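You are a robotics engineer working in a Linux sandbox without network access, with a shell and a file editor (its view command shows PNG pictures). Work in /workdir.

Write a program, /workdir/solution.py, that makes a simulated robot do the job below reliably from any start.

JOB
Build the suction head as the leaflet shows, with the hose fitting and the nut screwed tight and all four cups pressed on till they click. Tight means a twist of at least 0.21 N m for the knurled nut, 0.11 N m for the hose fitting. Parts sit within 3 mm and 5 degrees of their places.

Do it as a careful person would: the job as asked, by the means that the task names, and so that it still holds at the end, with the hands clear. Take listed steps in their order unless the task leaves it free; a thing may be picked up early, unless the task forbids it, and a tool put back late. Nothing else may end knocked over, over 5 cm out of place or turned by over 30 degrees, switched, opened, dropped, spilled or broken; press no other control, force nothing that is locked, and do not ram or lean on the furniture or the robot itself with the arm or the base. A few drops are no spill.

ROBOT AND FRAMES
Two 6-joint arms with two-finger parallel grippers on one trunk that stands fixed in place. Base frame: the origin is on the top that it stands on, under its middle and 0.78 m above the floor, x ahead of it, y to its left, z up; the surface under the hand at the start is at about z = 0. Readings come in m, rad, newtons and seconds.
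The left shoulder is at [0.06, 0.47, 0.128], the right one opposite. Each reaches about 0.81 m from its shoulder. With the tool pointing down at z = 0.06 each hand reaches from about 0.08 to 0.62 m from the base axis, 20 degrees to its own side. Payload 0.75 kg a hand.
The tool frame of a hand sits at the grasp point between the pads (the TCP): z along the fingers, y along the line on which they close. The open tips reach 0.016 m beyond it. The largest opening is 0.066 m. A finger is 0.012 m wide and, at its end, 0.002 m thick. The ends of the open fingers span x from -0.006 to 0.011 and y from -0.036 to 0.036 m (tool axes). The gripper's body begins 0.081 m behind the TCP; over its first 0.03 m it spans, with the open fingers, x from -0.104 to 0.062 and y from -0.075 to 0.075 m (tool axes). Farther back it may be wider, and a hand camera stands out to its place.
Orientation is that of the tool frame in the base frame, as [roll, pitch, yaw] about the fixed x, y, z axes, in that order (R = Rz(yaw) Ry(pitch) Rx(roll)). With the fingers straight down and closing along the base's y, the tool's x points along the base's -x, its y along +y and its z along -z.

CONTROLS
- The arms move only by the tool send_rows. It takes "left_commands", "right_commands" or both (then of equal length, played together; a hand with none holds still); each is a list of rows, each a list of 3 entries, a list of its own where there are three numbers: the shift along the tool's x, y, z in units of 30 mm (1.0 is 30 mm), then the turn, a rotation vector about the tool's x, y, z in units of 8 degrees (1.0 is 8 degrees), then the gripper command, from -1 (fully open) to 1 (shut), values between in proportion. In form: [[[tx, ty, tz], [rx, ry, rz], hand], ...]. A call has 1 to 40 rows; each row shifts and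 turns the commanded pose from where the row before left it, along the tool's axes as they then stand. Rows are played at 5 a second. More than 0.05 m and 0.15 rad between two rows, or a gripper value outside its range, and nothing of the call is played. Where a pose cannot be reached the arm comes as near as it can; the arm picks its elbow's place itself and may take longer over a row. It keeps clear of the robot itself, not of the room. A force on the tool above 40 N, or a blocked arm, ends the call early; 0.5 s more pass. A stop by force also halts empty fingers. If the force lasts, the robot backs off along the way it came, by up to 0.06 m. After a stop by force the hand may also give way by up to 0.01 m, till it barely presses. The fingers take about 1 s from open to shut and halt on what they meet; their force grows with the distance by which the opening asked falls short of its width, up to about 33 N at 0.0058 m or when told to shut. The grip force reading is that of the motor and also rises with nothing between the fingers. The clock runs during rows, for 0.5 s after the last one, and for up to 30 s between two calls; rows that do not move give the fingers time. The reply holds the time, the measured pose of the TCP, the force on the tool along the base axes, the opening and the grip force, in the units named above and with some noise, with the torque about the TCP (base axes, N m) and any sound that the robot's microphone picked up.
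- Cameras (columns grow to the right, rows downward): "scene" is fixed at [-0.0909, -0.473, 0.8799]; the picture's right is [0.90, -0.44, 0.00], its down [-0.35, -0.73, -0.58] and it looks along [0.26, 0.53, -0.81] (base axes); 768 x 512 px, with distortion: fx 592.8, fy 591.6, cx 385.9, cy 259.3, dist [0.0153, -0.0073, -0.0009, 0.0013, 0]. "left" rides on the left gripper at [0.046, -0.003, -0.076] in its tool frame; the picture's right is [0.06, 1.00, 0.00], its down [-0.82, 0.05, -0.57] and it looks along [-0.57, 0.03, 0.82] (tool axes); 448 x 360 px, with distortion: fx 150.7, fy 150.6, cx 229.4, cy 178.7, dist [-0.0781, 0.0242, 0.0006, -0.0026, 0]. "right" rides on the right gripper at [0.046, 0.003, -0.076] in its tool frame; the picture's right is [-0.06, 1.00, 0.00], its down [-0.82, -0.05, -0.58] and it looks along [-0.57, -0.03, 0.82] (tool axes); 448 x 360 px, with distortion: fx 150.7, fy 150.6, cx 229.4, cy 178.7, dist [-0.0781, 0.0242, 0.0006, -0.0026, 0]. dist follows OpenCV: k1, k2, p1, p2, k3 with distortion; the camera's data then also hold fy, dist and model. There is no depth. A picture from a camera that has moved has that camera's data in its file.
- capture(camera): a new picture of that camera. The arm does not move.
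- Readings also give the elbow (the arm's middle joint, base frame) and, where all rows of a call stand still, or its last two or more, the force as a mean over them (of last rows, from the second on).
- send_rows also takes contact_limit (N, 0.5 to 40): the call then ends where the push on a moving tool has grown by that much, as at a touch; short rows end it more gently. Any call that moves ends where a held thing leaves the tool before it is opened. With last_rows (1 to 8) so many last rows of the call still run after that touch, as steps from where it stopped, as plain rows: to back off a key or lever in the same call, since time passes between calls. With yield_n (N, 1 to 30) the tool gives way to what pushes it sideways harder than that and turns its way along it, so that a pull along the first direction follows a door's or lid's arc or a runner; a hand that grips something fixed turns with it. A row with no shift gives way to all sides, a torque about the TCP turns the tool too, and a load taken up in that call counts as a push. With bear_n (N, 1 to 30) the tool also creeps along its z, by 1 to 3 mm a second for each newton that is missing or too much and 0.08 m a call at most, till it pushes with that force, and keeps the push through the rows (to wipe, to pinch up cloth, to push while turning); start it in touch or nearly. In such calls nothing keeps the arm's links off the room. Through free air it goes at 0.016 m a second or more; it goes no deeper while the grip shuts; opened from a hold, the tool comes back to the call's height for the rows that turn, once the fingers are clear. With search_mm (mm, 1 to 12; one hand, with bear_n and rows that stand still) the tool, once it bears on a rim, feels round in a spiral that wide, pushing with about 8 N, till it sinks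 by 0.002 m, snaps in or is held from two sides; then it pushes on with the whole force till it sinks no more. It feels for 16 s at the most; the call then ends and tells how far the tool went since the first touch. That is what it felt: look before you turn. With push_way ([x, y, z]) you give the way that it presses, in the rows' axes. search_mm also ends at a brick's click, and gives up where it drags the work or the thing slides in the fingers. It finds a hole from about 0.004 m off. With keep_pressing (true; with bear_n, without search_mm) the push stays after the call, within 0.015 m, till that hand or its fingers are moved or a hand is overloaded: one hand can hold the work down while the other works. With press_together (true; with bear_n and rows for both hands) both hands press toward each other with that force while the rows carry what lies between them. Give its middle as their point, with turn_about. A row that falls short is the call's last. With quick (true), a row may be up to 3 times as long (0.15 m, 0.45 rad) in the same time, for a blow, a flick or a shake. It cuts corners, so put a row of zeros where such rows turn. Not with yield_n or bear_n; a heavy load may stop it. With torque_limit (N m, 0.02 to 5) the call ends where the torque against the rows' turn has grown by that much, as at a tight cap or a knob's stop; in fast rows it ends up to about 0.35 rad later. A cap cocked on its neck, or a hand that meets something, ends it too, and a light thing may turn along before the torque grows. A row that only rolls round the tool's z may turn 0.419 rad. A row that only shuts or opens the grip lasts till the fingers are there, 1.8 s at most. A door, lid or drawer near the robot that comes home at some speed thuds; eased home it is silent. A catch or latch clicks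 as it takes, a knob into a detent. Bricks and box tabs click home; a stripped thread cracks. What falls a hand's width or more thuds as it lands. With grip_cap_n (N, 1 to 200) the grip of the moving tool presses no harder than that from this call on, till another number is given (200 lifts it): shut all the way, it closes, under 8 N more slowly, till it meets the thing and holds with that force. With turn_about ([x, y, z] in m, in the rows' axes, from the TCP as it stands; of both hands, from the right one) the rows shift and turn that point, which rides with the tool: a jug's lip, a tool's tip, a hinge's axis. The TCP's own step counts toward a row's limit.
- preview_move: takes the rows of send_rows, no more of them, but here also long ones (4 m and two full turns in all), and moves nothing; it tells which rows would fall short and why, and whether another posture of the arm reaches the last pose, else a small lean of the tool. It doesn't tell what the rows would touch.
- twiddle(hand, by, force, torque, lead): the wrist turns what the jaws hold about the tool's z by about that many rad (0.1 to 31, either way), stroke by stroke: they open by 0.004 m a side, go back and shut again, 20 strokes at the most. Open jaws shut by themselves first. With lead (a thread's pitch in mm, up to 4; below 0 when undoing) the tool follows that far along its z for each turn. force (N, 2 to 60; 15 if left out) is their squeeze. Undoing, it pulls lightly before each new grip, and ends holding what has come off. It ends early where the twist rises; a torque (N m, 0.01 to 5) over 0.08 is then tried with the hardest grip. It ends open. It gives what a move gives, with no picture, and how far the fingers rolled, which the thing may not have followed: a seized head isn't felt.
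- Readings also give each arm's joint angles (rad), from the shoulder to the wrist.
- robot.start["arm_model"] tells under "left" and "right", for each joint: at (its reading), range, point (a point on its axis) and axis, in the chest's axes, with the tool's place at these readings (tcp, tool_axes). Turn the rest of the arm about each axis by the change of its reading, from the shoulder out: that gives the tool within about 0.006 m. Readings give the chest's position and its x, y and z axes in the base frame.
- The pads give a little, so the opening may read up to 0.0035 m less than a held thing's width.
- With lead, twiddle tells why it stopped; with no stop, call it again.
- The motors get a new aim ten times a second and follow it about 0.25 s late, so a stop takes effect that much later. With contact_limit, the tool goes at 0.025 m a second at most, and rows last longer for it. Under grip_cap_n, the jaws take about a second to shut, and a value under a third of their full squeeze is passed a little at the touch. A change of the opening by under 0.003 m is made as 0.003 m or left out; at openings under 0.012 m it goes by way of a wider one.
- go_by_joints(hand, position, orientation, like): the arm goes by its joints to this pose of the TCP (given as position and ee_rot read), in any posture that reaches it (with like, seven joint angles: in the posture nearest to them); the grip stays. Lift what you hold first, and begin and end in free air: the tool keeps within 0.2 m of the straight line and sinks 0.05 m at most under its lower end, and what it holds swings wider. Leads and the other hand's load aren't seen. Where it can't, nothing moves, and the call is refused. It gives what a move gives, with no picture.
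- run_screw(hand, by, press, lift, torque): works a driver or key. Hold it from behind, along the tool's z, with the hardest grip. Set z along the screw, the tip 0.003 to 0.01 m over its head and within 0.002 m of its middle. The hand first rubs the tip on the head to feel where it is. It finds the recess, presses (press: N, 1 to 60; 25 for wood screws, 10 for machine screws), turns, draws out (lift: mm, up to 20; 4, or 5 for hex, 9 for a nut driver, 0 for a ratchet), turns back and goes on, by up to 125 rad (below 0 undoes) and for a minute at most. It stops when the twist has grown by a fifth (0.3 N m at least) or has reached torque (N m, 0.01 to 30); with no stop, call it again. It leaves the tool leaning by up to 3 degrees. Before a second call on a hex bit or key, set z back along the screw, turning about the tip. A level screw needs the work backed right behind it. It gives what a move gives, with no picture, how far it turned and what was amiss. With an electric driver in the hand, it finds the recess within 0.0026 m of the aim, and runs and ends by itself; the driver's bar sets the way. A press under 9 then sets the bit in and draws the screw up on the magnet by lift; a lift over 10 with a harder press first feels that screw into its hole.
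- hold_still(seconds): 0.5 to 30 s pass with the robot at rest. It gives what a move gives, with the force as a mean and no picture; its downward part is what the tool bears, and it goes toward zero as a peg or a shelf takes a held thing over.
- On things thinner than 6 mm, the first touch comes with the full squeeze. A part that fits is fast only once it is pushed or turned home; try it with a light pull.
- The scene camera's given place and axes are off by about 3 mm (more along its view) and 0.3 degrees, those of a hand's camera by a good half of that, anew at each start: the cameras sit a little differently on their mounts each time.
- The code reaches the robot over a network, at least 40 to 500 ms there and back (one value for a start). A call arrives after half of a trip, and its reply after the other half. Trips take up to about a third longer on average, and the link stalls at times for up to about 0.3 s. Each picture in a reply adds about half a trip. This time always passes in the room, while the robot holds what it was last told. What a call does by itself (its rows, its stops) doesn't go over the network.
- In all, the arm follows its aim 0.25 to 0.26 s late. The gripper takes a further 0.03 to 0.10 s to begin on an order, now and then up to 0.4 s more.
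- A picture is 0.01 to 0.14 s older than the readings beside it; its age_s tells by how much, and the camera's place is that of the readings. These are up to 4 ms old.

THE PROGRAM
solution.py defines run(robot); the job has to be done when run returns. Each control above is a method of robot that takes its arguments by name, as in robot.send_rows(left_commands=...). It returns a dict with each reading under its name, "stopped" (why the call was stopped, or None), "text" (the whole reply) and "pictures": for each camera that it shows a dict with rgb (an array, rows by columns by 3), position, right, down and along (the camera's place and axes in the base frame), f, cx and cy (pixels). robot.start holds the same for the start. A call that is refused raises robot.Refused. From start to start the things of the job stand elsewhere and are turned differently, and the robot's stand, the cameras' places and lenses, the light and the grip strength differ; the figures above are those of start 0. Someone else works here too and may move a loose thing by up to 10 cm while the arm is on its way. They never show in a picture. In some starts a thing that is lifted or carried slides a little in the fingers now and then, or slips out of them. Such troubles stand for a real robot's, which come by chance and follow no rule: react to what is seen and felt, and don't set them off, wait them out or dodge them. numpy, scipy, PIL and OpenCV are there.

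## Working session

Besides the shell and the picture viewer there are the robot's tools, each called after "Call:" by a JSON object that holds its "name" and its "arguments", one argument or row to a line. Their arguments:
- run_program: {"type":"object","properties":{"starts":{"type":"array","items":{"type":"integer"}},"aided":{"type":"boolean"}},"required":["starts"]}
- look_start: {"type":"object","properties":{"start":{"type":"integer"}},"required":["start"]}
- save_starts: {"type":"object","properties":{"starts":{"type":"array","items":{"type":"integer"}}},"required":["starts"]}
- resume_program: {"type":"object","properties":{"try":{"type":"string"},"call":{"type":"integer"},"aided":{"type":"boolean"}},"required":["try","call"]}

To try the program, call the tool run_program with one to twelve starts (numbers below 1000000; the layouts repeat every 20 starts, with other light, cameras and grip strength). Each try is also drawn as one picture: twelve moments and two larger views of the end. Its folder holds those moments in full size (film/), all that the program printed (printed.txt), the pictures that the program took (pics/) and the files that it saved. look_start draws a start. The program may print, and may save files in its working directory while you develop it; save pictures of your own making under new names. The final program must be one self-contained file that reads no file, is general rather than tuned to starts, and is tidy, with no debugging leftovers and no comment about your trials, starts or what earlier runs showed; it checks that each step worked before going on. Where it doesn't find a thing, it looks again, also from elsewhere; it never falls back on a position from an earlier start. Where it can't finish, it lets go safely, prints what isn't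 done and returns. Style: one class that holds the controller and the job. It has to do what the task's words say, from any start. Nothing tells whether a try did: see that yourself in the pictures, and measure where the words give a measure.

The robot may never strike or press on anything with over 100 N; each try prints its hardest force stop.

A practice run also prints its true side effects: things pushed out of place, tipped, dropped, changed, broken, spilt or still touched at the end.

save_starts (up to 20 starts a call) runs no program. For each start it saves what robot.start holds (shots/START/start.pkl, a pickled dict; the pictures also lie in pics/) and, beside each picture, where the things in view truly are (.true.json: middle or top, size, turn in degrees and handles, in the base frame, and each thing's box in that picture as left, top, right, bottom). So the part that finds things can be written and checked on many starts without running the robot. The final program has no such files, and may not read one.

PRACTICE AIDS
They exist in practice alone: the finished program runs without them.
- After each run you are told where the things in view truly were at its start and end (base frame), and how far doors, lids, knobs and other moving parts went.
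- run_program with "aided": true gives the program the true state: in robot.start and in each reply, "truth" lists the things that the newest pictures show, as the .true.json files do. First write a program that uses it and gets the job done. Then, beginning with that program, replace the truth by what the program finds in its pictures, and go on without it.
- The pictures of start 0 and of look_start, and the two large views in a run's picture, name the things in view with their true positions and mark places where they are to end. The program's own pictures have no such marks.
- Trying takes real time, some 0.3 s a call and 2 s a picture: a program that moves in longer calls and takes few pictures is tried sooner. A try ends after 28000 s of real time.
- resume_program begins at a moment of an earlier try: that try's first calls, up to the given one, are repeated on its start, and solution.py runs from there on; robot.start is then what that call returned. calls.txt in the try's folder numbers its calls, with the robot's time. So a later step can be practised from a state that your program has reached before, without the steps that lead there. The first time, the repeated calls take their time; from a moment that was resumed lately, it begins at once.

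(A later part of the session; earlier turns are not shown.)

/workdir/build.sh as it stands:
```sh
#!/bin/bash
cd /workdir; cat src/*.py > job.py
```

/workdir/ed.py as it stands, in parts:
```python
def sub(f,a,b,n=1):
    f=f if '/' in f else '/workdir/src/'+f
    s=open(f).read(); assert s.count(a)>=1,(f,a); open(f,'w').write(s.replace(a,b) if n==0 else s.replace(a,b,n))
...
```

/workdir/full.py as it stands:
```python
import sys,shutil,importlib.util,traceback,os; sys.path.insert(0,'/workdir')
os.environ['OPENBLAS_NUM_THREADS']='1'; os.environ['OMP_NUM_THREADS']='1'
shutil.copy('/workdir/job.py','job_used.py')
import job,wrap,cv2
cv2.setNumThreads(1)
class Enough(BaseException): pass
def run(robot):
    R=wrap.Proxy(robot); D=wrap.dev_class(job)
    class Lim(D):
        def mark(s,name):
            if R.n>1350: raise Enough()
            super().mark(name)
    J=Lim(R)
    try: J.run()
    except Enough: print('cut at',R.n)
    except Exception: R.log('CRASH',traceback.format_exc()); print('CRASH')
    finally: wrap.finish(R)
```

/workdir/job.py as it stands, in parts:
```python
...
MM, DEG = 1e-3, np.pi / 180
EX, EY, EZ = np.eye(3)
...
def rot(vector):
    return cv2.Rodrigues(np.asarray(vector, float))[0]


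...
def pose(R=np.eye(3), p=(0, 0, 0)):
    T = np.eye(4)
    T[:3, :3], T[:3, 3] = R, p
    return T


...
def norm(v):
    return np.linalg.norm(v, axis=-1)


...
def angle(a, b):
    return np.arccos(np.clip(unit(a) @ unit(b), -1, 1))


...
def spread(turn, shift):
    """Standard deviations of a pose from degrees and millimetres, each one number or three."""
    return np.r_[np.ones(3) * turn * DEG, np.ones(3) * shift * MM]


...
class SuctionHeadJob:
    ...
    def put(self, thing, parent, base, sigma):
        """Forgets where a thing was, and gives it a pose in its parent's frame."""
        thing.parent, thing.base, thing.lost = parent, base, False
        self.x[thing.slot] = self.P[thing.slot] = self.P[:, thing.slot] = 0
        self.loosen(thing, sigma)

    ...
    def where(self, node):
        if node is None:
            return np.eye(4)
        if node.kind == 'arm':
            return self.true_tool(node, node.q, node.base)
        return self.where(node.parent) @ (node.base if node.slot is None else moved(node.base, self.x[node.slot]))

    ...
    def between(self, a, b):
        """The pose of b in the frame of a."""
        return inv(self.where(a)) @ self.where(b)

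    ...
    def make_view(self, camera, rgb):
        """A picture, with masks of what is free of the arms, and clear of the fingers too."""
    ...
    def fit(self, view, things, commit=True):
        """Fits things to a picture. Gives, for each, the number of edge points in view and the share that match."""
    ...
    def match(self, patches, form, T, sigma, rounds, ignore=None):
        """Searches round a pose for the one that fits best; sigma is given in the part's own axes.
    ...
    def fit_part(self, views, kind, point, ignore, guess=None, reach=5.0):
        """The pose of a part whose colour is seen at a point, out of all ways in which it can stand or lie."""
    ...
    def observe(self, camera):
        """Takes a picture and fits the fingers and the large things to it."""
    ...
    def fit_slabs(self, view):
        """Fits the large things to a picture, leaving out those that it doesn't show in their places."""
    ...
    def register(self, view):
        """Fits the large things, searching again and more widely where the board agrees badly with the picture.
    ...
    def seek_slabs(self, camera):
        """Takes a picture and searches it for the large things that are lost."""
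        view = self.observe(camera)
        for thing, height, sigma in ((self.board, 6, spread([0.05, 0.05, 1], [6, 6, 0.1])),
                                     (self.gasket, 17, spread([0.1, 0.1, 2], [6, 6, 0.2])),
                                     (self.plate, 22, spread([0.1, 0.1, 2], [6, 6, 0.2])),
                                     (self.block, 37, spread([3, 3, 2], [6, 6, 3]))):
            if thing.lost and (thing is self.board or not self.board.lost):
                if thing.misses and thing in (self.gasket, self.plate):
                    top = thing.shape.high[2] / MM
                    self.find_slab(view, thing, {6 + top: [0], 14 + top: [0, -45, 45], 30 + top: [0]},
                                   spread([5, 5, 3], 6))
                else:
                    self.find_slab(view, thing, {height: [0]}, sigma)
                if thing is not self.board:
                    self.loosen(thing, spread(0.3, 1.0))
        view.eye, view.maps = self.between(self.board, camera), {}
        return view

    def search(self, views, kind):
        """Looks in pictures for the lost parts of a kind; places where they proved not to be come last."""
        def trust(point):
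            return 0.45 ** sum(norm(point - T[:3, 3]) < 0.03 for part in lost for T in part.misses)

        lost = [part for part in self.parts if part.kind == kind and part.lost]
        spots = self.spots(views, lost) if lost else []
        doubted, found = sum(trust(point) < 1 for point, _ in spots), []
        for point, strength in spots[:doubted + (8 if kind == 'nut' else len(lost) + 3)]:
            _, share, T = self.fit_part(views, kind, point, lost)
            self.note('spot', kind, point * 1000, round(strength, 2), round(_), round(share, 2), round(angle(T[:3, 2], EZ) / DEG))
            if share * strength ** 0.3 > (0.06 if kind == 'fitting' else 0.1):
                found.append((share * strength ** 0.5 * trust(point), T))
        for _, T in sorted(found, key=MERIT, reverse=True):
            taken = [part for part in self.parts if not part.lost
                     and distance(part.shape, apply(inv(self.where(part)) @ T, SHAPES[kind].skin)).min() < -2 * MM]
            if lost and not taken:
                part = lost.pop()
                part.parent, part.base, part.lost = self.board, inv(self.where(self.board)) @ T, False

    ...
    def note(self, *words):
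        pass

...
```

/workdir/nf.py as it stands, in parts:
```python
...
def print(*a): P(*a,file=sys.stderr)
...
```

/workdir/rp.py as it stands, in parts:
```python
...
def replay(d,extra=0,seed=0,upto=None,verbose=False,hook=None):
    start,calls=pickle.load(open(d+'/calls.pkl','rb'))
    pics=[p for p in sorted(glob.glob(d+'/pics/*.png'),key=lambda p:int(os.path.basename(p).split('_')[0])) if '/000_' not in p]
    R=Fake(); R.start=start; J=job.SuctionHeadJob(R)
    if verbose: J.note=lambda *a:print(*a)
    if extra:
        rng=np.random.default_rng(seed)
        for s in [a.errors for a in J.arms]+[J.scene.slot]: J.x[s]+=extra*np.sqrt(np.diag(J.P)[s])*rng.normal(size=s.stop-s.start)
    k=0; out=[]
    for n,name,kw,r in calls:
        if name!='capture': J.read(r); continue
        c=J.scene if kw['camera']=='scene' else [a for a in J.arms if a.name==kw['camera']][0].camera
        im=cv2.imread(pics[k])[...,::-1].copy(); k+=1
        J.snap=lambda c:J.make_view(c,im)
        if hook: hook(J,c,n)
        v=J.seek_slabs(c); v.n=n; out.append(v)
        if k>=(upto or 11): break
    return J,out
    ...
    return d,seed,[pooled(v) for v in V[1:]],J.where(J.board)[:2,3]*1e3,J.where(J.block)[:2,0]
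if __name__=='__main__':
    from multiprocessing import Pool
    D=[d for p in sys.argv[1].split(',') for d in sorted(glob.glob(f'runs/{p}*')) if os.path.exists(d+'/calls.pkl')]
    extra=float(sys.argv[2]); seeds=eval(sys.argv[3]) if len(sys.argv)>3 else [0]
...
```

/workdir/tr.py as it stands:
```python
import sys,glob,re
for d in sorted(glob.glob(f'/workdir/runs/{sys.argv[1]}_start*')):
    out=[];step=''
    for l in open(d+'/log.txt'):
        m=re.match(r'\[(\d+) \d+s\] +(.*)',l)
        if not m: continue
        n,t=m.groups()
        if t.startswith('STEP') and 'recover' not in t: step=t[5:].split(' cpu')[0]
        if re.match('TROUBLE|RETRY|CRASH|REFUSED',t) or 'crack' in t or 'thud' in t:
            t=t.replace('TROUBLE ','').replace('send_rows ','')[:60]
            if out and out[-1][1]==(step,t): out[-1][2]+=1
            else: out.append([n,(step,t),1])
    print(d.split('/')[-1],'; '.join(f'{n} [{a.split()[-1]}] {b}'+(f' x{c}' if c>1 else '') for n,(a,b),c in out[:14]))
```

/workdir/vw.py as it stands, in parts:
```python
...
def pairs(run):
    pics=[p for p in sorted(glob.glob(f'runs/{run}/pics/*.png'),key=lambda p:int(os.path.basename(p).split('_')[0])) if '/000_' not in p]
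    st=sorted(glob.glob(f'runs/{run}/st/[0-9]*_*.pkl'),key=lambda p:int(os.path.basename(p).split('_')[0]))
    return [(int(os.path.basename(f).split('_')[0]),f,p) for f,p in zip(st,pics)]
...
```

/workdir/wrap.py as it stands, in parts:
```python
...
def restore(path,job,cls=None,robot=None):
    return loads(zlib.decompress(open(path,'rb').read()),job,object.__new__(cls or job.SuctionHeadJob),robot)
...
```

```bash
cd /workdir && python3 - <<'E'
from ed import *
sub('e_look.py','''    def search(self, views, kind):''','''    def try_other_end(self, view):
        """The block's holes nearly match with its ends exchanged: turns it round where that fits a picture better."""
        block, (count, share) = self.block, view.scores[self.block]
        if self.fitting.seat is None and count > 60 and share < 0.85:
            T, before, fits = self.between(block.parent, block), (self.x, self.P, block.base), []
            for turn in np.eye(4), pose(rot(EZ * np.pi), 35 * MM * EX):
                self.x, self.P = before[0].copy(), before[1].copy()
                self.put(block, block.parent, T @ turn, spread(1, [5, 5, 1]))
                fits.append((self.fit(view, [block])[0], self.x, self.P, block.base))
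            self.note('   other end', view.scores[block], [f[0] for f in fits])
            if fits[1][0][1] > max(fits[0][0][1] + 0.12, 0.8):
                view.scores[block], self.block_ready = fits[1][0], False
            else:
                self.x, self.P, block.base = before

    def search(self, views, kind):''')
sub('e_look.py','''        view = self.observe(camera)
        for thing, height, sigma in (''','''        view = self.observe(camera)
        self.try_other_end(view)
        for thing, height, sigma in (''')
sub('e_look.py','''            _, share, T = self.fit_part(views, kind, point, lost)
            self.note('spot', kind, point * 1000, round(strength, 2), round(_), round(share, 2), round(angle(T[:3, 2], EZ) / DEG))
''','''            edges, share, T = self.fit_part(views, kind, point, lost)
            self.note('spot', kind, point * 1000, round(strength, 2), round(edges), round(share, 2), round(angle(T[:3, 2], EZ) / DEG))
            share = min(share, 0.2 + max(edges, 0) / 100)
''')
E
./build.sh; cat > rg.py <<'E'
import os; os.environ['OPENBLAS_NUM_THREADS']='1'
import glob,re,sys,vw,wrap,job,cv2,numpy as np
from job import *
for d in sorted(glob.glob('runs/0[45]*_start*')):
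    if not os.path.exists(d+'/log.txt') or int(d[5:8])<42 or '052_start301' in d: continue
    N=[]
    for l in open(d+'/log.txt'):
        m=re.match(r'\[(\d+) \d+s\] +seen board (\d+):([\d.]+)',l)
        if m and int(m[2])>=40 and float(m[3])<=.55 and int(m[1])>30: N.append(int(m[1]))
    if not N: continue
    P={n:(f,p) for n,f,p in vw.pairs(d[5:])}
    for n in N:
        if n not in P: continue
        f,p=P[n]; cam=re.search(r'_(\w+)\.pkl',os.path.basename(f)).group(1)
        if cam not in p: continue
        try: J=wrap.restore(f,job)
        except Exception as e: print(d,e); break
        c=J.scene if cam=='scene' else [x for x in J.arms if x.name==cam][0].camera
        v=J.make_view(c,cv2.imread(p)[...,::-1].copy()); x,Pm=J.x.copy(),J.P.copy(); old=J.fit_slabs(v); B=J.between(c,J.board); K=J.between(c,J.block)
        J.x,J.P=x,Pm; J.register(v); s=lambda S:' '.join(f'{a}:{b:.2f}' for a,b in S.values())
        ch=norm(J.between(c,J.board)[:3,3]-B[:3,3])*1e3
        print(d[5:],n,cam,s(old),'->',(s(v.scores)+f'  board {ch:.1f} block {norm(J.between(c,J.block)[:3,3]-K[:3,3])*1e3:.1f}') if ch>.01 else 'same')
E
python3 rg.py
```

```text
042_start133 99 right 49:0.47 16:0.93 85:0.88 121:0.97 -> same
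042_start172 160 left 71:0.49 194:0.91 109:0.89 0:0.00 -> same
042_start174 165 right 48:0.48 132:0.84 65:0.67 14:0.93 -> same
042_start174 174 right 193:0.32 138:0.75 66:0.37 42:0.06 -> 182:0.81 138:0.75 73:0.17 42:0.74  board 8.3 block 0.0
042_start174 185 right 77:0.25 96:0.93 102:0.06 0:0.00 -> same
042_start174 187 right 112:0.20 138:0.85 89:0.05 0:0.00 -> same
042_start174 190 right 268:0.31 213:0.83 183:0.31 146:0.18 -> same
042_start174 192 right 96:0.21 0:0.00 183:0.48 69:0.28 -> 94:0.81 0:0.00 181:0.27 63:0.90  board 16.2 block 16.8
042_start174 207 right 45:0.36 32:0.97 0:0.00 101:0.06 -> 47:0.76 22:0.29 0:0.00 107:0.95  board 14.5 block 15.1
042_start178 313 right 53:0.44 22:1.00 66:0.79 0:0.00 -> same
042_start178 732 right 165:0.52 87:0.83 0:0.00 50:0.45 -> same
042_start181 37 right 66:0.47 211:0.84 132:0.88 74:0.82 -> same
043_start172 98 right 51:0.55 13:1.00 0:0.00 79:1.00 -> same
043_start207 33 left 53:0.55 92:0.82 9:1.00 137:0.85 -> same
043_start207 1017 right 81:0.54 8:1.00 0:0.00 0:0.00 -> 82:0.73 8:0.88 0:0.00 0:0.00  board 1.3 block 0.9
043_start209 66 left 74:0.55 154:0.85 59:1.00 126:0.18 -> same
043_start209 332 right 88:0.45 47:0.91 165:0.90 109:0.59 -> same
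043_start209 335 right 76:0.51 42:0.88 132:0.94 116:0.44 -> same
043_start209 483 right 57:0.49 153:0.83 86:1.00 93:0.82 -> same
043_start209 595 right 57:0.46 154:0.83 64:0.80 93:0.87 -> same
043_start211 405 right 47:0.55 69:0.97 144:0.95 121:0.87 -> same
043_start217 52 right 43:0.50 102:0.85 42:0.47 86:0.72 -> 44:0.90 101:0.85 43:0.47 86:0.70  board 0.5 block 0.5
044_start216 635 right 91:0.53 118:0.85 65:0.88 194:0.93 -> 91:0.71 120:0.85 65:0.88 194:0.95  board 0.8 block 0.4
045_start220 247 left 124:0.47 36:0.70 51:0.44 150:0.18 -> 125:0.99 44:0.66 52:1.00 158:0.96  board 3.7 block 3.4
045_start220 250 left 125:0.51 46:0.65 50:0.37 183:0.30 -> 125:0.99 47:0.72 49:0.73 183:0.86  board 3.6 block 3.1
045_start220 261 left 133:0.40 47:0.78 65:0.27 154:0.18 -> 134:0.99 60:0.77 67:1.00 162:0.95  board 3.6 block 3.6
045_start227 532 right 82:0.45 10:0.59 0:0.00 0:0.00 -> 82:0.88 10:0.62 0:0.00 0:0.00  board 2.1 block 1.7
045_start228 47 right 82:0.43 138:0.89 77:0.35 11:0.26 -> same
045_start229 327 left 148:0.23 15:1.00 8:0.88 0:0.00 -> 147:1.00 15:1.00 8:0.88 0:0.00  board 0.9 block 0.6
045_start232 93 right 58:0.51 203:0.95 0:0.00 104:0.85 -> same
047_start249 70 right 61:0.49 76:0.87 98:0.96 152:0.80 -> same
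049_start174 38 right 59:0.54 153:0.88 95:0.96 30:0.87 -> same
050_start267 33 left 53:0.55 101:0.85 8:0.50 140:0.84 -> same
050_start273 97 right 63:0.33 39:0.70 132:0.85 67:0.91 -> same
050_start273 440 right 50:0.50 0:0.00 0:0.00 93:0.79 -> 50:0.50 0:0.00 0:0.00 95:0.77  board 0.3 block 0.3
052_start308 60 right 77:0.52 54:0.91 161:0.91 8:0.75 -> same
052_start308 203 right 51:0.45 58:1.00 90:0.78 93:0.94 -> same
052_start321 37 right 61:0.38 211:0.76 132:0.80 74:0.77 -> same
052_start321 83 right 42:0.52 142:0.73 74:0.85 52:0.83 -> same
052_start321 438 right 171:0.34 43:0.60 0:0.00 60:0.73 -> same
052_start321 441 right 145:0.36 44:0.59 0:0.00 62:0.67 -> 154:0.80 44:0.32 0:0.00 62:0.21  board 2.4 block 2.7
052_start321 450 right 175:0.47 43:0.74 0:0.00 53:0.96 -> 177:0.80 43:0.74 0:0.00 53:0.96  board 2.4 block 0.1
052_start321 545 right 94:0.43 9:1.00 0:0.00 0:0.00 -> 92:0.99 12:0.56 0:0.00 0:0.00  board 5.9 block 5.5
```

```bash
cd /workdir && cat > fl.py <<'E'
import rp,glob,os,sys,job,numpy as np
from job import *
def one(a):
    d,flip=a; notes=[]; st={}
    def hook(J,c,n):
        J.note=lambda *a:notes.append((n,a[1],a[2])) if 'other end' in a[0] else None
        if not J.block.lost and 'T' not in st:
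            st['T']=J.where(J.block)
            if flip: J.put(J.block,J.board,J.between(J.board,J.block)@pose(rot(EZ*np.pi),35*MM*EX),spread([.5,.5,1],[4,4,1]))
    J,V=rp.replay(d,hook=hook)
    return d,flip,'T' in st and J.where(J.block)[:3,0]@st['T'][:3,0]<0,[v.scores[J.block] for v in V if v.scores[J.block][0]>60],notes
if __name__=='__main__':
    from multiprocessing import Pool
    D=[d for p in sys.argv[1].split(',') for d in sorted(glob.glob(f'runs/{p}*')) if os.path.exists(d+'/calls.pkl')]
    margins=[];when=[]
    for d,flip,turned,sc,notes in Pool(2).imap(one,[(d,f) for d in D for f in (0,1)]):
        if not flip: margins+=[n[2][1][1]-n[2][0][1] for n in notes]
        if turned or np.mean([s for _,s in sc[-3:]])<.8: print(d[5:],flip,turned,np.round([s for _,s in sc],2),[(n[0],round(n[2][0][1],2),round(n[2][1][1],2)) for n in notes][:5])
    print(np.sort(margins)[::-1][:10],len(margins))
E
python3 fl.py 052,050,045,041
```

```text
045_start232 0 False [0.84 0.84 0.9  0.83 0.91 0.47 0.89 0.91] [(12, 0.84, 0.57), (14, 0.84, 0.71), (19, 0.88, 0.71), (23, 0.89, 0.76)]
[ 0.01  0.    0.    0.   -0.02 -0.02 -0.03 -0.06 -0.06 -0.06] 86
```

```bash
cd /workdir && python3 mkfinal.py && cp final.py final_053.py && sed -i 's/R.n>1350/R.n>1600/' full.py && cp full.py solution.py
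```

```text
UNUSED def __init__
attrs never read set()
2061 lines
```

Call:
{"name": "run_program", "arguments": {
  "starts": [301,305,309,310,311,312,313,314,315,316,317,318]
}}

```text
start 301: the program ran to its end; ended at 1488 s after 680 calls; force stops 0; side effects: none; picture: runs/053_start301/film.png
truly, at the start (base frame, m): manifold block middle [0.281, -0.002, 0.037], turned -116.0 degrees; fibre gasket middle [0.417, 0.107, 0.016], turned -90.0 degrees; clamp plate middle [0.417, -0.143, 0.018], turned -90.0 degrees; cup stem middle [0.297, 0.295, 0.034], turned -4.0 degrees; cup stem middle [0.351, 0.352, 0.008], turned 163.0 degrees; cup stem middle [0.332, 0.212, 0.034], turned 57.0 degrees; cup stem middle [0.247, 0.32, 0.028], turned 17.0 degrees; bellows cup middle [0.291, -0.257, 0.019], turned 177.0 degrees; bellows cup middle [0.305, -0.323, 0.019], turned 60.0 degrees; bellows cup middle [0.457, -0.31, 0.019], turned 83.0 degrees; bellows cup middle [0.235, -0.371, 0.012], turned -173.0 degrees; knurled nut middle [0.434, 0.248, 0.016], turned 61.0 degrees; hose fitting middle [0.204, -0.195, 0.014], turned -171.0 degrees; suction kit board middle [0.342, -0.018, 0.012], turned -90.0 degrees; letter m middle [0.561, -0.088, 0.03], turned -98.0 degrees; suction head leaflet middle [0.575, 0.175, 0.133], turned -90.0 degrees
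truly, at the end (base frame, m): manifold block middle [0.281, -0.001, 0.037], turned -116.0 degrees; fibre gasket middle [0.287, 0.012, 0.039], turned -115.0 degrees; clamp plate middle [0.287, 0.013, 0.05], turned -115.0 degrees; cup stem middle [0.269, -0.027, 0.053], turned -33.0 degrees; cup stem middle [0.324, 0.088, 0.053], turned -9.0 degrees; cup stem middle [0.251, -0.064, 0.053], turned 25.0 degrees; cup stem middle [0.307, 0.052, 0.053], turned 3.0 degrees; bellows cup middle [0.324, 0.088, 0.084], turned 160.0 degrees; bellows cup middle [0.269, -0.027, 0.084], turned 96.0 degrees; bellows cup middle [0.307, 0.052, 0.084], turned 121.0 degrees; bellows cup middle [0.251, -0.064, 0.084], turned -169.0 degrees; knurled nut middle [0.287, 0.012, 0.064], turned 28.0 degrees; hose fitting middle [0.234, -0.098, 0.047], turned -140.0 degrees; letter a middle [0.64, -0.364, 0.072], turned -11.0 degrees; letter w middle [0.659, -0.434, 0.072], turned -101.0 degrees; suction head leaflet middle [0.575, 0.175, 0.133], turned -90.0 degrees
The suction head is built.

start 305: the program ran to its end; ended at 1262 s after 629 calls; force stops 0; side effects: none; picture: runs/053_start305/film.png
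truly, at the start (base frame, m): manifold block middle [0.217, -0.044, 0.035], turned 19.0 degrees; fibre gasket middle [0.41, 0.044, 0.016], turned -90.0 degrees; clamp plate middle [0.411, -0.206, 0.018], turned -90.0 degrees; cup stem middle [0.224, 0.159, 0.034], turned 96.0 degrees; cup stem middle [0.222, 0.059, 0.034], turned -114.0 degrees; cup stem middle [0.431, 0.18, 0.034], turned -67.0 degrees; cup stem middle [0.357, 0.207, 0.034], turned 146.0 degrees; bellows cup middle [0.354, -0.293, 0.019], turned 135.0 degrees; bellows cup middle [0.3, -0.223, 0.019], turned 150.0 degrees; bellows cup middle [0.399, -0.367, 0.019], turned 12.0 degrees; bellows cup middle [0.233, -0.228, 0.019], turned 10.0 degrees; knurled nut middle [0.324, 0.125, 0.016], turned 33.0 degrees; suction kit board middle [0.335, -0.082, 0.012], turned -90.0 degrees; suction head leaflet middle [0.575, 0.125, 0.133], turned -90.0 degrees; letter m middle [0.561, -0.138, 0.03], turned -98.0 degrees; letter r middle [0.641, -0.354, 0.072], turned -101.0 degrees
truly, at the end (base frame, m): manifold block middle [0.316, -0.03, 0.037], turned -90.0 degrees; fibre gasket middle [0.316, -0.015, 0.039], turned -90.0 degrees; clamp plate middle [0.316, -0.014, 0.05], turned -90.0 degrees; cup stem middle [0.316, -0.099, 0.053], turned -129.0 degrees; cup stem middle [0.316, 0.029, 0.053], turned -45.0 degrees; cup stem middle [0.316, 0.069, 0.053], turned 128.0 degrees; bellows cup middle [0.316, -0.059, 0.084], turned 165.0 degrees; bellows cup middle [0.316, 0.069, 0.084], turned -156.0 degrees; bellows cup middle [0.316, -0.099, 0.084], turned 51.0 degrees; bellows cup middle [0.316, 0.029, 0.084], turned 12.0 degrees; knurled nut middle [0.316, -0.015, 0.064], turned -22.0 degrees;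 hose fitting middle [0.316, -0.137, 0.047], turned 85.0 degrees; letter a middle [0.64, -0.414, 0.072], turned -11.0 degrees; letter w middle [0.659, -0.484, 0.072], turned -101.0 degrees; letter r middle [0.641, -0.354, 0.072], turned -101.0 degrees
The suction head is built.

start 309: the program ran to its end; ended at 1166 s after 633 calls; force stops 1, the hardest at 51 N; side effects: none; picture: runs/053_start309/film.png
truly, at the start (base frame, m): manifold block middle [0.212, -0.016, 0.035], turned 162.0 degrees; fibre gasket middle [0.417, 0.107, 0.016], turned -90.0 degrees; clamp plate middle [0.417, -0.143, 0.018], turned -90.0 degrees; cup stem middle [0.34, 0.135, 0.034], turned 163.0 degrees; cup stem middle [0.171, 0.261, 0.008], turned 46.0 degrees; cup stem middle [0.42, 0.31, 0.034], turned -47.0 degrees; cup stem middle [0.23, -0.145, 0.034], turned 171.0 degrees; bellows cup middle [0.296, -0.165, 0.019], turned -175.0 degrees; bellows cup middle [0.466, -0.334, 0.019], turned 91.0 degrees; bellows cup middle [0.26, -0.326, 0.019], turned 34.0 degrees; bellows cup middle [0.315, -0.239, 0.019], turned -72.0 degrees; knurled nut middle [0.413, 0.242, 0.016], turned -35.0 degrees; hose fitting middle [0.363, -0.149, 0.017], turned 43.0 degrees; suction kit board middle [0.342, -0.018, 0.012], turned -90.0 degrees; suction head leaflet middle [0.575, 0.175, 0.133], turned -90.0 degrees; letter m middle [0.561, -0.088, 0.03], turned -98.0 degrees
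truly, at the end (base frame, m): manifold block middle [0.306, -0.007, 0.037], turned -100.0 degrees; fibre gasket middle [0.309, 0.008, 0.039], turned -100.0 degrees; clamp plate middle [0.308, 0.008, 0.05], turned -100.0 degrees; cup stem middle [0.301, -0.036, 0.053], turned 155.0 degrees; cup stem middle [0.316, 0.051, 0.053], turned -142.0 degrees; cup stem middle [0.323, 0.09, 0.053], turned -110.0 degrees; cup stem middle [0.294, -0.075, 0.053], turned 171.0 degrees; bellows cup middle [0.323, 0.09, 0.084], turned 150.0 degrees; bellows cup middle [0.294, -0.075, 0.084], turned 148.0 degrees; bellows cup middle [0.301, -0.036, 0.084], turned 57.0 degrees; bellows cup middle [0.316, 0.051, 0.084], turned -65.0 degrees; knurled nut middle [0.308, 0.007, 0.064], turned -156.0 degrees; hose fitting middle [0.288, -0.113, 0.047], turned -145.0 degrees; letter a middle [0.64, -0.364, 0.072], turned -11.0 degrees; letter w middle [0.659, -0.434, 0.072], turned -101.0 degrees
The suction head is built.

start 310: the program ran to its end; ended at 1754 s after 863 calls; force stops 0; side effects: none; picture: runs/053_start310/film.png
truly, at the start (base frame, m): manifold block middle [0.232, -0.063, 0.037], turned -90.0 degrees; fibre gasket middle [0.367, 0.107, 0.016], turned -90.0 degrees; clamp plate middle [0.367, -0.143, 0.018], turned -90.0 degrees; cup stem middle [0.124, 0.124, 0.008], turned -95.0 degrees; cup stem middle [0.152, 0.176, 0.028], turned 28.0 degrees; cup stem middle [0.31, -0.046, 0.034], turned 155.0 degrees; cup stem middle [0.262, 0.131, 0.034], turned 144.0 degrees; bellows cup middle [0.146, -0.043, 0.012], turned 113.0 degrees; bellows cup middle [0.17, -0.137, 0.019], turned 36.0 degrees; bellows cup middle [0.302, -0.103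, 0.019], turned 50.0 degrees; bellows cup middle [0.212, -0.303, 0.019], turned -132.0 degrees; knurled nut middle [0.321, 0.306, 0.016], turned 104.0 degrees; hose fitting middle [0.364, -0.347, 0.017], turned -74.0 degrees; suction kit board middle [0.292, -0.018, 0.012], turned -90.0 degrees; suction head leaflet middle [0.525, 0.175, 0.133], turned -90.0 degrees; letter r middle [0.591, -0.304, 0.072], turned -101.0 degrees
truly, at the end (base frame, m): manifold block middle [0.232, -0.063, 0.037], turned -91.0 degrees; fibre gasket middle [0.232, -0.048, 0.039], turned -91.0 degrees; clamp plate middle [0.233, -0.047, 0.05], turned -91.0 degrees; cup stem middle [0.233, 0.036, 0.053], turned 11.0 degrees; cup stem middle [0.233, -0.003, 0.053], turned 33.0 degrees; cup stem middle [0.231, -0.131, 0.053], turned 153.0 degrees; cup stem middle [0.232, -0.091, 0.053], turned 136.0 degrees; bellows cup middle [0.233, 0.036, 0.084], turned 75.0 degrees; bellows cup middle [0.232, -0.091, 0.084], turned 80.0 degrees; bellows cup middle [0.233, -0.003, 0.084], turned 75.0 degrees; bellows cup middle [0.231, -0.131, 0.084], turned -121.0 degrees; knurled nut middle [0.232, -0.048, 0.064], turned 3.0 degrees; hose fitting middle [0.231, -0.17, 0.047], turned 33.0 degrees; letter a middle [0.59, -0.364, 0.072], turned -11.0 degrees; letter w middle [0.609, -0.434, 0.072], turned -101.0 degrees; letter r middle [0.591, -0.304, 0.072], turned -101.0 degrees
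The suction head is built.

start 311: the program ran to its end; ended at 1694 s after 834 calls; force stops 0; side effects: none; picture: runs/053_start311/film.png
truly, at the start (base frame, m): manifold block middle [0.232, -0.013, 0.037], turned -90.0 degrees; fibre gasket middle [0.367, 0.157, 0.016], turned -90.0 degrees; clamp plate middle [0.367, -0.093, 0.018], turned -90.0 degrees; cup stem middle [0.227, 0.369, 0.028], turned 160.0 degrees; cup stem middle [0.304, 0.058, 0.034], turned -88.0 degrees; cup stem middle [0.122, 0.109, 0.008], turned -89.0 degrees; cup stem middle [0.174, 0.023, 0.034], turned 67.0 degrees; bellows cup middle [0.311, -0.119, 0.019], turned 63.0 degrees; bellows cup middle [0.431, -0.163, 0.013], turned -168.0 degrees; bellows cup middle [0.309, -0.192, 0.019], turned -144.0 degrees; bellows cup middle [0.391, -0.307, 0.013], turned -23.0 degrees; knurled nut middle [0.357, 0.322, 0.016], turned 25.0 degrees; hose fitting middle [0.21, -0.272, 0.017], turned -140.0 degrees; suction kit board middle [0.292, 0.032, 0.012], turned -90.0 degrees; suction head leaflet middle [0.525, 0.225, 0.133], turned -90.0 degrees; letter m middle [0.511, -0.038, 0.03], turned -98.0 degrees
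truly, at the end (base frame, m): manifold block middle [0.231, -0.014, 0.037], turned -91.0 degrees; fibre gasket middle [0.232, 0.002, 0.039], turned -91.0 degrees; clamp plate middle [0.232, 0.001, 0.05], turned 90.0 degrees; cup stem middle [0.233, 0.085, 0.053], turned 146.0 degrees; cup stem middle [0.233, 0.045, 0.053], turned 74.0 degrees; cup stem middle [0.23, -0.082, 0.053], turned 55.0 degrees; bellows cup middle [0.233, 0.085, 0.084], turned 79.0 degrees; bellows cup middle [0.233, 0.045, 0.084], turned -148.0 degrees; bellows cup middle [0.231, -0.042, 0.084], turned -120.0 degrees; bellows cup middle [0.23, -0.082, 0.084], turned 16.0 degrees; knurled nut middle [0.231, 0.001, 0.064], turned 157.0 degrees; hose fitting middle [0.229, -0.121, 0.047], turned 149.0 degrees; suction head leaflet middle [0.525, 0.225, 0.133], turned -90.0 degrees; letter w middle [0.609, -0.384, 0.072], turned -101.0 degrees; letter a middle [0.59, -0.314, 0.072], turned -11.0 degrees; letter r middle [0.591, -0.254, 0.072], turned -101.0 degrees
The suction head is built.

start 312: the program ran to its end; ended at 1367 s after 706 calls; force stops 0; side effects: none; picture: runs/053_start312/film.png
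truly, at the start (base frame, m): manifold block middle [0.236, -0.173, 0.035], turned -13.0 degrees; fibre gasket middle [0.417, 0.057, 0.016], turned -90.0 degrees; clamp plate middle [0.417, -0.193, 0.018], turned -90.0 degrees; cup stem middle [0.226, 0.103, 0.034], turned -30.0 degrees; cup stem middle [0.362, 0.071, 0.034], turned 30.0 degrees; cup stem middle [0.414, 0.27, 0.028], turned -152.0 degrees; cup stem middle [0.309, 0.074, 0.034], turned -132.0 degrees; bellows cup middle [0.271, -0.294, 0.019], turned -55.0 degrees; bellows cup middle [0.224, -0.363, 0.019], turned -38.0 degrees; bellows cup middle [0.344, -0.298, 0.019], turned -172.0 degrees; bellows cup middle [0.495, -0.374, 0.013], turned 91.0 degrees; knurled nut middle [0.399, 0.217, 0.016], turned -34.0 degrees; hose fitting middle [0.36, -0.394, 0.017], turned -24.0 degrees; letter a middle [0.64, -0.414, 0.072], turned -11.0 degrees; letter r middle [0.641, -0.354, 0.072], turned -101.0 degrees; letter w middle [0.659, -0.484, 0.072], turned -101.0 degrees
truly, at the end (base frame, m): manifold block middle [0.246, -0.082, 0.037], turned -91.0 degrees; fibre gasket middle [0.246, -0.066, 0.039], turned 89.0 degrees; clamp plate middle [0.245, -0.067, 0.05], turned -91.0 degrees; cup stem middle [0.247, -0.022, 0.053], turned -35.0 degrees; cup stem middle [0.245, -0.15, 0.053], turned 30.0 degrees; cup stem middle [0.247, 0.017, 0.053], turned 143.0 degrees; cup stem middle [0.246, -0.11, 0.053], turned -142.0 degrees; bellows cup middle [0.247, 0.017, 0.084], turned -28.0 degrees; bellows cup middle [0.246, -0.11, 0.084], turned -17.0 degrees; bellows cup middle [0.247, -0.022, 0.084], turned -135.0 degrees; bellows cup middle [0.245, -0.15, 0.084], turned -123.0 degrees; knurled nut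 middle [0.246, -0.067, 0.064], turned -22.0 degrees; hose fitting middle [0.245, -0.189, 0.047], turned -29.0 degrees; letter a middle [0.64, -0.414, 0.072], turned -11.0 degrees; letter w middle [0.659, -0.484, 0.072], turned -101.0 degrees; letter r middle [0.641, -0.354, 0.072], turned -101.0 degrees
The suction head is built.

start 313: the program ran to its end; ended at 1486 s after 724 calls; force stops 0; side effects: none; picture: runs/053_start313/film.png
truly, at the start (base frame, m): manifold block middle [0.157, -0.031, 0.035], turned -104.0 degrees; fibre gasket middle [0.367, 0.107, 0.016], turned -90.0 degrees; clamp plate middle [0.367, -0.143, 0.018], turned -90.0 degrees; cup stem middle [0.311, 0.212, 0.034], turned -99.0 degrees; cup stem middle [0.271, -0.004, 0.034], turned 110.0 degrees; cup stem middle [0.369, 0.353, 0.008], turned 164.0 degrees; cup stem middle [0.185, 0.267, 0.034], turned -99.0 degrees; bellows cup middle [0.42, -0.175, 0.019], turned 169.0 degrees; bellows cup middle [0.176, -0.374, 0.012], turned -158.0 degrees; bellows cup middle [0.245, -0.371, 0.012], turned -125.0 degrees; bellows cup middle [0.349, -0.286, 0.019], turned 129.0 degrees; knurled nut middle [0.291, 0.265, 0.016], turned -54.0 degrees; hose fitting middle [0.177, -0.198, 0.017], turned 75.0 degrees; suction head leaflet middle [0.525, 0.175, 0.133], turned -90.0 degrees; suction kit board middle [0.292, -0.018, 0.012], turned -90.0 degrees; letter m middle [0.511, -0.088, 0.03], turned -98.0 degrees
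truly, at the end (base frame, m): manifold block middle [0.231, -0.065, 0.037], turned -80.0 degrees; fibre gasket middle [0.229, -0.051, 0.039], turned -80.0 degrees; clamp plate middle [0.229, -0.051, 0.05], turned 100.0 degrees; cup stem middle [0.236, -0.094, 0.053], turned -125.0 degrees; cup stem middle [0.243, -0.134, 0.053], turned 134.0 degrees; cup stem middle [0.214, 0.032, 0.053], turned -15.0 degrees; cup stem middle [0.221, -0.007, 0.053], turned -106.0 degrees; bellows cup middle [0.214, 0.032, 0.084], turned -164.0 degrees; bellows cup middle [0.243, -0.134, 0.084], turned -123.0 degrees; bellows cup middle [0.236, -0.094, 0.084], turned 155.0 degrees; bellows cup middle [0.221, -0.007, 0.084], turned 171.0 degrees; knurled nut middle [0.228, -0.051, 0.064], turned -132.0 degrees; hose fitting middle [0.249, -0.171, 0.047], turned -150.0 degrees; letter a middle [0.59, -0.364, 0.072], turned -11.0 degrees; letter w middle [0.609, -0.434, 0.072], turned -101.0 degrees; letter r middle [0.591, -0.304, 0.072], turned -101.0 degrees
The suction head is built.

start 314: the program ran to its end; ended at 1440 s after 710 calls; force stops 0; side effects: none; picture: runs/053_start314/film.png
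truly, at the start (base frame, m): manifold block middle [0.192, -0.04, 0.035], turned -170.0 degrees; fibre gasket middle [0.356, 0.061, 0.016], turned -90.0 degrees; clamp plate middle [0.357, -0.189, 0.018], turned -90.0 degrees; cup stem middle [0.226, 0.306, 0.008], turned 17.0 degrees; cup stem middle [0.173, -0.146, 0.034], turned -95.0 degrees; cup stem middle [0.364, 0.236, 0.034], turned 116.0 degrees; cup stem middle [0.298, 0.14, 0.034], turned 95.0 degrees; bellows cup middle [0.227, -0.384, 0.019], turned -20.0 degrees; bellows cup middle [0.239, -0.205, 0.019], turned -72.0 degrees; bellows cup middle [0.206, -0.303, 0.019], turned -136.0 degrees; bellows cup middle [0.431, -0.258, 0.012], turned 80.0 degrees; knurled nut middle [0.258, 0.095, 0.016], turned 56.0 degrees; hose fitting middle [0.369, -0.361, 0.017], turned -138.0 degrees; suction head leaflet middle [0.525, 0.125, 0.133], turned -90.0 degrees; suction kit board middle [0.282, -0.064, 0.012], turned -90.0 degrees; letter m middle [0.511, -0.138, 0.03], turned -98.0 degrees
truly, at the end (base frame, m): manifold block middle [0.26, -0.056, 0.037], turned -91.0 degrees; fibre gasket middle [0.261, -0.041, 0.039], turned -91.0 degrees; clamp plate middle [0.259, -0.04, 0.05], turned -91.0 degrees; cup stem middle [0.261, 0.043, 0.053], turned 48.0 degrees; cup stem middle [0.259, -0.125, 0.053], turned -103.0 degrees; cup stem middle [0.261, 0.003, 0.053], turned 120.0 degrees; cup stem middle [0.26, -0.085, 0.053], turned 77.0 degrees; bellows cup middle [0.259, -0.125, 0.084], turned 10.0 degrees; bellows cup middle [0.261, 0.043, 0.084], turned -67.0 degrees; bellows cup middle [0.26, -0.085, 0.084], turned -129.0 degrees; bellows cup middle [0.261, 0.003, 0.084], turned -77.0 degrees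; knurled nut middle [0.26, -0.041, 0.064], turned 41.0 degrees; hose fitting middle [0.258, -0.163, 0.047], turned 33.0 degrees; letter a middle [0.59, -0.414, 0.072], turned -11.0 degrees; letter w middle [0.609, -0.484, 0.072], turned -101.0 degrees; letter r middle [0.591, -0.354, 0.072], turned -101.0 degrees
The suction head is built.

start 315: the program ran to its end; ended at 1359 s after 770 calls; force stops 0; side effects: none; picture: runs/053_start315/film.png
truly, at the start (base frame, m): manifold block middle [0.251, -0.071, 0.037], turned 88.0 degrees; fibre gasket middle [0.417, 0.107, 0.016], turned -90.0 degrees; clamp plate middle [0.417, -0.143, 0.018], turned -90.0 degrees; cup stem middle [0.443, 0.277, 0.034], turned 94.0 degrees; cup stem middle [0.227, 0.296, 0.034], turned 72.0 degrees; cup stem middle [0.353, -0.028, 0.034], turned -63.0 degrees; cup stem middle [0.371, 0.085, 0.034], turned 95.0 degrees; bellows cup middle [0.353, -0.372, 0.012], turned 169.0 degrees; bellows cup middle [0.356, -0.094, 0.019], turned -2.0 degrees; bellows cup middle [0.355, -0.227, 0.019], turned 149.0 degrees; bellows cup middle [0.396, -0.366, 0.012], turned 4.0 degrees; knurled nut middle [0.342, 0.214, 0.016], turned 5.0 degrees; hose fitting middle [0.433, -0.288, 0.017], turned -112.0 degrees; suction kit board middle [0.342, -0.018, 0.012], turned -90.0 degrees; suction head leaflet middle [0.575, 0.175, 0.133], turned -90.0 degrees; letter m middle [0.561, -0.088, 0.03], turned -98.0 degrees
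truly, at the end (base frame, m): manifold block middle [0.251, -0.071, 0.037], turned 89.0 degrees; fibre gasket middle [0.251, -0.086, 0.039], turned -91.0 degrees; clamp plate middle [0.251, -0.085, 0.05], turned -91.0 degrees; cup stem middle [0.252, -0.041, 0.053], turned 102.0 degrees; cup stem middle [0.253, -0.001, 0.053], turned 48.0 degrees; cup stem middle [0.249, -0.169, 0.053], turned -58.0 degrees; cup stem middle [0.25, -0.129, 0.053], turned 61.0 degrees; bellows cup middle [0.249, -0.169, 0.084], turned 120.0 degrees; bellows cup middle [0.253, -0.001, 0.084], turned 14.0 degrees; bellows cup middle [0.252, -0.041, 0.084], turned -179.0 degrees; bellows cup middle [0.25, -0.129, 0.084], turned -51.0 degrees; knurled nut middle [0.25, -0.086, 0.064], turned -58.0 degrees; hose fitting middle [0.253, 0.036, 0.047], turned -22.0 degrees; letter a middle [0.64, -0.364, 0.072], turned -11.0 degrees; letter w middle [0.659, -0.434, 0.072], turned -101.0 degrees; letter r middle [0.641, -0.304, 0.072], turned -101.0 degrees
The suction head is built.

start 316: the program ran to its end; ended at 1481 s after 856 calls; force stops 0; side effects: none; picture: runs/053_start316/film.png
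truly, at the start (base frame, m): manifold block middle [0.282, -0.113, 0.037], turned -90.0 degrees; fibre gasket middle [0.417, 0.057, 0.016], turned -90.0 degrees; clamp plate middle [0.417, -0.193, 0.018], turned -90.0 degrees; cup stem middle [0.229, 0.203, 0.034], turned -113.0 degrees; cup stem middle [0.351, -0.094, 0.034], turned 82.0 degrees; cup stem middle [0.348, 0.082, 0.034], turned 82.0 degrees; cup stem middle [0.348, 0.247, 0.034], turned 45.0 degrees; bellows cup middle [0.485, -0.404, 0.012], turned 108.0 degrees; bellows cup middle [0.353, -0.316, 0.019], turned 174.0 degrees; bellows cup middle [0.347, -0.232, 0.019], turned 176.0 degrees; bellows cup middle [0.416, -0.351, 0.019], turned 24.0 degrees; knurled nut middle [0.28, 0.247, 0.016], turned 27.0 degrees; hose fitting middle [0.485, -0.283, 0.011], turned -31.0 degrees; suction kit board middle [0.342, -0.068, 0.012], turned -90.0 degrees; suction head leaflet middle [0.575, 0.125, 0.133], turned -90.0 degrees; letter m middle [0.561, -0.138, 0.03], turned -98.0 degrees
truly, at the end (base frame, m): manifold block middle [0.28, -0.116, 0.037], turned -90.0 degrees; fibre gasket middle [0.281, -0.101, 0.039], turned -90.0 degrees; clamp plate middle [0.28, -0.1, 0.05], turned -91.0 degrees; cup stem middle [0.281, -0.057, 0.053], turned -125.0 degrees; cup stem middle [0.279, -0.184, 0.053], turned 79.0 degrees; cup stem middle [0.28, -0.144, 0.053], turned 79.0 degrees; cup stem middle [0.281, -0.017, 0.053], turned 11.0 degrees; bellows cup middle [0.279, -0.184, 0.084], turned -87.0 degrees; bellows cup middle [0.281, -0.057, 0.084], turned -153.0 degrees; bellows cup middle [0.281, -0.017, 0.084], turned -159.0 degrees; bellows cup middle [0.28, -0.144, 0.084], turned 60.0 degrees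; knurled nut middle [0.28, -0.101, 0.064], turned -27.0 degrees; hose fitting middle [0.28, -0.223, 0.047], turned 138.0 degrees; letter a middle [0.64, -0.414, 0.072], turned -11.0 degrees; letter r middle [0.641, -0.354, 0.072], turned -101.0 degrees; letter w middle [0.659, -0.484, 0.072], turned -101.0 degrees
The suction head is built.

start 317: the program ran to its end; ended at 1486 s after 658 calls; force stops 0; side effects: none; picture: runs/053_start317/film.png
truly, at the start (base frame, m): manifold block middle [0.232, -0.063, 0.037], turned -90.0 degrees; fibre gasket middle [0.367, 0.107, 0.016], turned -90.0 degrees; clamp plate middle [0.367, -0.143, 0.018], turned -90.0 degrees; cup stem middle [0.258, 0.093, 0.034], turned 98.0 degrees; cup stem middle [0.317, -0.049, 0.034], turned 120.0 degrees; cup stem middle [0.314, -0.149, 0.034], turned 156.0 degrees; cup stem middle [0.318, 0.031, 0.034], turned 135.0 degrees; bellows cup middle [0.269, -0.262, 0.019], turned -157.0 degrees; bellows cup middle [0.406, -0.29, 0.019], turned -151.0 degrees; bellows cup middle [0.431, -0.22, 0.013], turned 50.0 degrees; bellows cup middle [0.166, -0.162, 0.019], turned 58.0 degrees; knurled nut middle [0.315, 0.307, 0.016], turned -170.0 degrees; hose fitting middle [0.239, -0.347, 0.017], turned -127.0 degrees; suction kit board middle [0.292, -0.018, 0.012], turned -90.0 degrees; suction head leaflet middle [0.525, 0.175, 0.133], turned -90.0 degrees; letter m middle [0.511, -0.088, 0.03], turned -98.0 degrees
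truly, at the end (base frame, m): manifold block middle [0.231, -0.063, 0.037], turned -91.0 degrees; fibre gasket middle [0.231, -0.048, 0.039], turned -91.0 degrees; clamp plate middle [0.232, -0.049, 0.05], turned -91.0 degrees; cup stem middle [0.232, 0.036, 0.053], turned 158.0 degrees; cup stem middle [0.231, -0.092, 0.053], turned 130.0 degrees; cup stem middle [0.23, -0.132, 0.053], turned 167.0 degrees; cup stem middle [0.232, -0.004, 0.053], turned 131.0 degrees; bellows cup middle [0.231, -0.092, 0.084], turned -136.0 degrees; bellows cup middle [0.23, -0.132, 0.084], turned -108.0 degrees; bellows cup middle [0.232, -0.004, 0.084], turned 58.0 degrees; bellows cup middle [0.232, 0.036, 0.084], turned 89.0 degrees; knurled nut middle [0.231, -0.048, 0.064], turned 24.0 degrees; hose fitting middle [0.23, -0.17, 0.047], turned -90.0 degrees; letter a middle [0.59, -0.364, 0.072], turned -11.0 degrees; letter w middle [0.609, -0.434, 0.072], turned -101.0 degrees; letter r middle [0.591, -0.304, 0.072], turned -101.0 degrees
The suction head is built.

start 318: the program ran to its end; ended at 1605 s after 901 calls; force stops 0; side effects: none; picture: runs/053_start318/film.png
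truly, at the start (base frame, m): manifold block middle [0.193, -0.082, 0.035], turned -26.0 degrees; fibre gasket middle [0.367, 0.057, 0.016], turned -90.0 degrees; clamp plate middle [0.367, -0.193, 0.018], turned -90.0 degrees; cup stem middle [0.302, 0.255, 0.034], turned 89.0 degrees; cup stem middle [0.187, 0.208, 0.034], turned 127.0 degrees; cup stem middle [0.122, 0.051, 0.008], turned 92.0 degrees; cup stem middle [0.227, -0.186, 0.034], turned 64.0 degrees; bellows cup middle [0.324, -0.354, 0.019], turned -157.0 degrees; bellows cup middle [0.19, -0.381, 0.019], turned 135.0 degrees; bellows cup middle [0.194, -0.285, 0.019], turned -78.0 degrees; bellows cup middle [0.402, -0.328, 0.019], turned 148.0 degrees; knurled nut middle [0.347, 0.253, 0.016], turned 43.0 degrees; hose fitting middle [0.292, -0.191, 0.017], turned 20.0 degrees; suction head leaflet middle [0.525, 0.125, 0.133], turned -90.0 degrees; letter r middle [0.591, -0.354, 0.072], turned -101.0 degrees; letter m middle [0.511, -0.138, 0.03], turned -98.0 degrees
truly, at the end (base frame, m): manifold block middle [0.271, -0.018, 0.037], turned -91.0 degrees; fibre gasket middle [0.271, -0.004, 0.039], turned -91.0 degrees; clamp plate middle [0.272, -0.004, 0.05], turned 89.0 degrees; cup stem middle [0.273, 0.08, 0.053], turned 72.0 degrees; cup stem middle [0.272, 0.04, 0.053], turned 135.0 degrees; cup stem middle [0.27, -0.087, 0.053], turned 72.0 degrees; bellows cup middle [0.271, -0.047, 0.084], turned -123.0 degrees; bellows cup middle [0.27, -0.087, 0.084], turned 163.0 degrees; bellows cup middle [0.273, 0.08, 0.084], turned -82.0 degrees; bellows cup middle [0.272, 0.04, 0.084], turned -169.0 degrees; knurled nut middle [0.271, -0.003, 0.064], turned -32.0 degrees; hose fitting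 middle [0.269, -0.125, 0.047], turned -150.0 degrees; letter a middle [0.59, -0.414, 0.072], turned -11.0 degrees; letter w middle [0.609, -0.484, 0.072], turned -101.0 degrees; letter r middle [0.591, -0.354, 0.072], turned -101.0 degrees; letter box middle [0.616, -0.433, 0.047], turned -102.0 degrees
The suction head is built.
```

```bash
cd /workdir; cmp final.py final_053.py; wc -l final.py solution.py; python3 tr.py 053 | head -120
```

```text
  2061 final.py
    17 solution.py
  2078 total
053_start301 
053_start305 
053_start309 
053_start310 365 [stems] the stem cannot be brought to its place
053_start311 181 [gasket] the gasket slipped out of the fingers; 279 [stems] RETRY stem 12.1; 295 [stems] RETRY stem 11.39; 327 [stems] the stem is not where it was
053_start312 
053_start313 
053_start314 
053_start315 
053_start316 
053_start317 246 [stems] the stem slipped out of the fingers
053_start318 106 [fitting] the fitting slipped out of the fingers; 483 [plate] the plate slipped out of the fingers
```

```bash
cd /workdir; ls runs/053_start309; grep -n -i "force\|stop" runs/053_start309/printed.txt | head -30; grep -n -i "stop" runs/053_start309/calls.txt | head -30; cat lg.py
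```

```text
calls.pkl
calls.txt
film
film.png
job_used.py
log.txt
pics
printed.txt
solution.py
st
truths.pkl
import sys,re
run,a,b=sys.argv[1],int(sys.argv[2]),int(sys.argv[3]); pat=sys.argv[4] if len(sys.argv)>4 else ''
n=0
for l in open(f'/workdir/runs/{run}/log.txt'):
    m=re.match(r'\[(\d+) ',l)
    if m: k=int(m.group(1))
    if a<=k<=b and (re.search(pat,l) if pat else 'seen' not in l):
        n+=1
        if n<=90: print(l.rstrip()[:150])
```

```bash
cd /workdir; grep -n -i "force\|stop" runs/053_start309/log.txt | cut -c1-220 | head -40; head -5 runs/053_start309/calls.txt | cut -c1-200
```

```text
125:[146 315s]    send_rows stopped in row 12 (right hand): the torque grew by the amount asked 
128:[151 324s]    send_rows stopped in row 8 (right hand): the torque grew by the amount asked 
215:[272 512s]    send_rows stopped in row 1 (left hand): the force on the tool passed its limit at 51 N (the readings are from after the stop) 
323:[434 860s]    send_rows stopped in row 38 (left hand): the torque grew by the amount asked 
326:[439 875s]    send_rows stopped in row 29 (left hand): the torque grew by the amount asked 
1 1.1 s hold_still
2 1.9 s go_by_joints
3 5.1 s send_rows
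4 5.8 s go_by_joints
5 7.8 s send_rows
```

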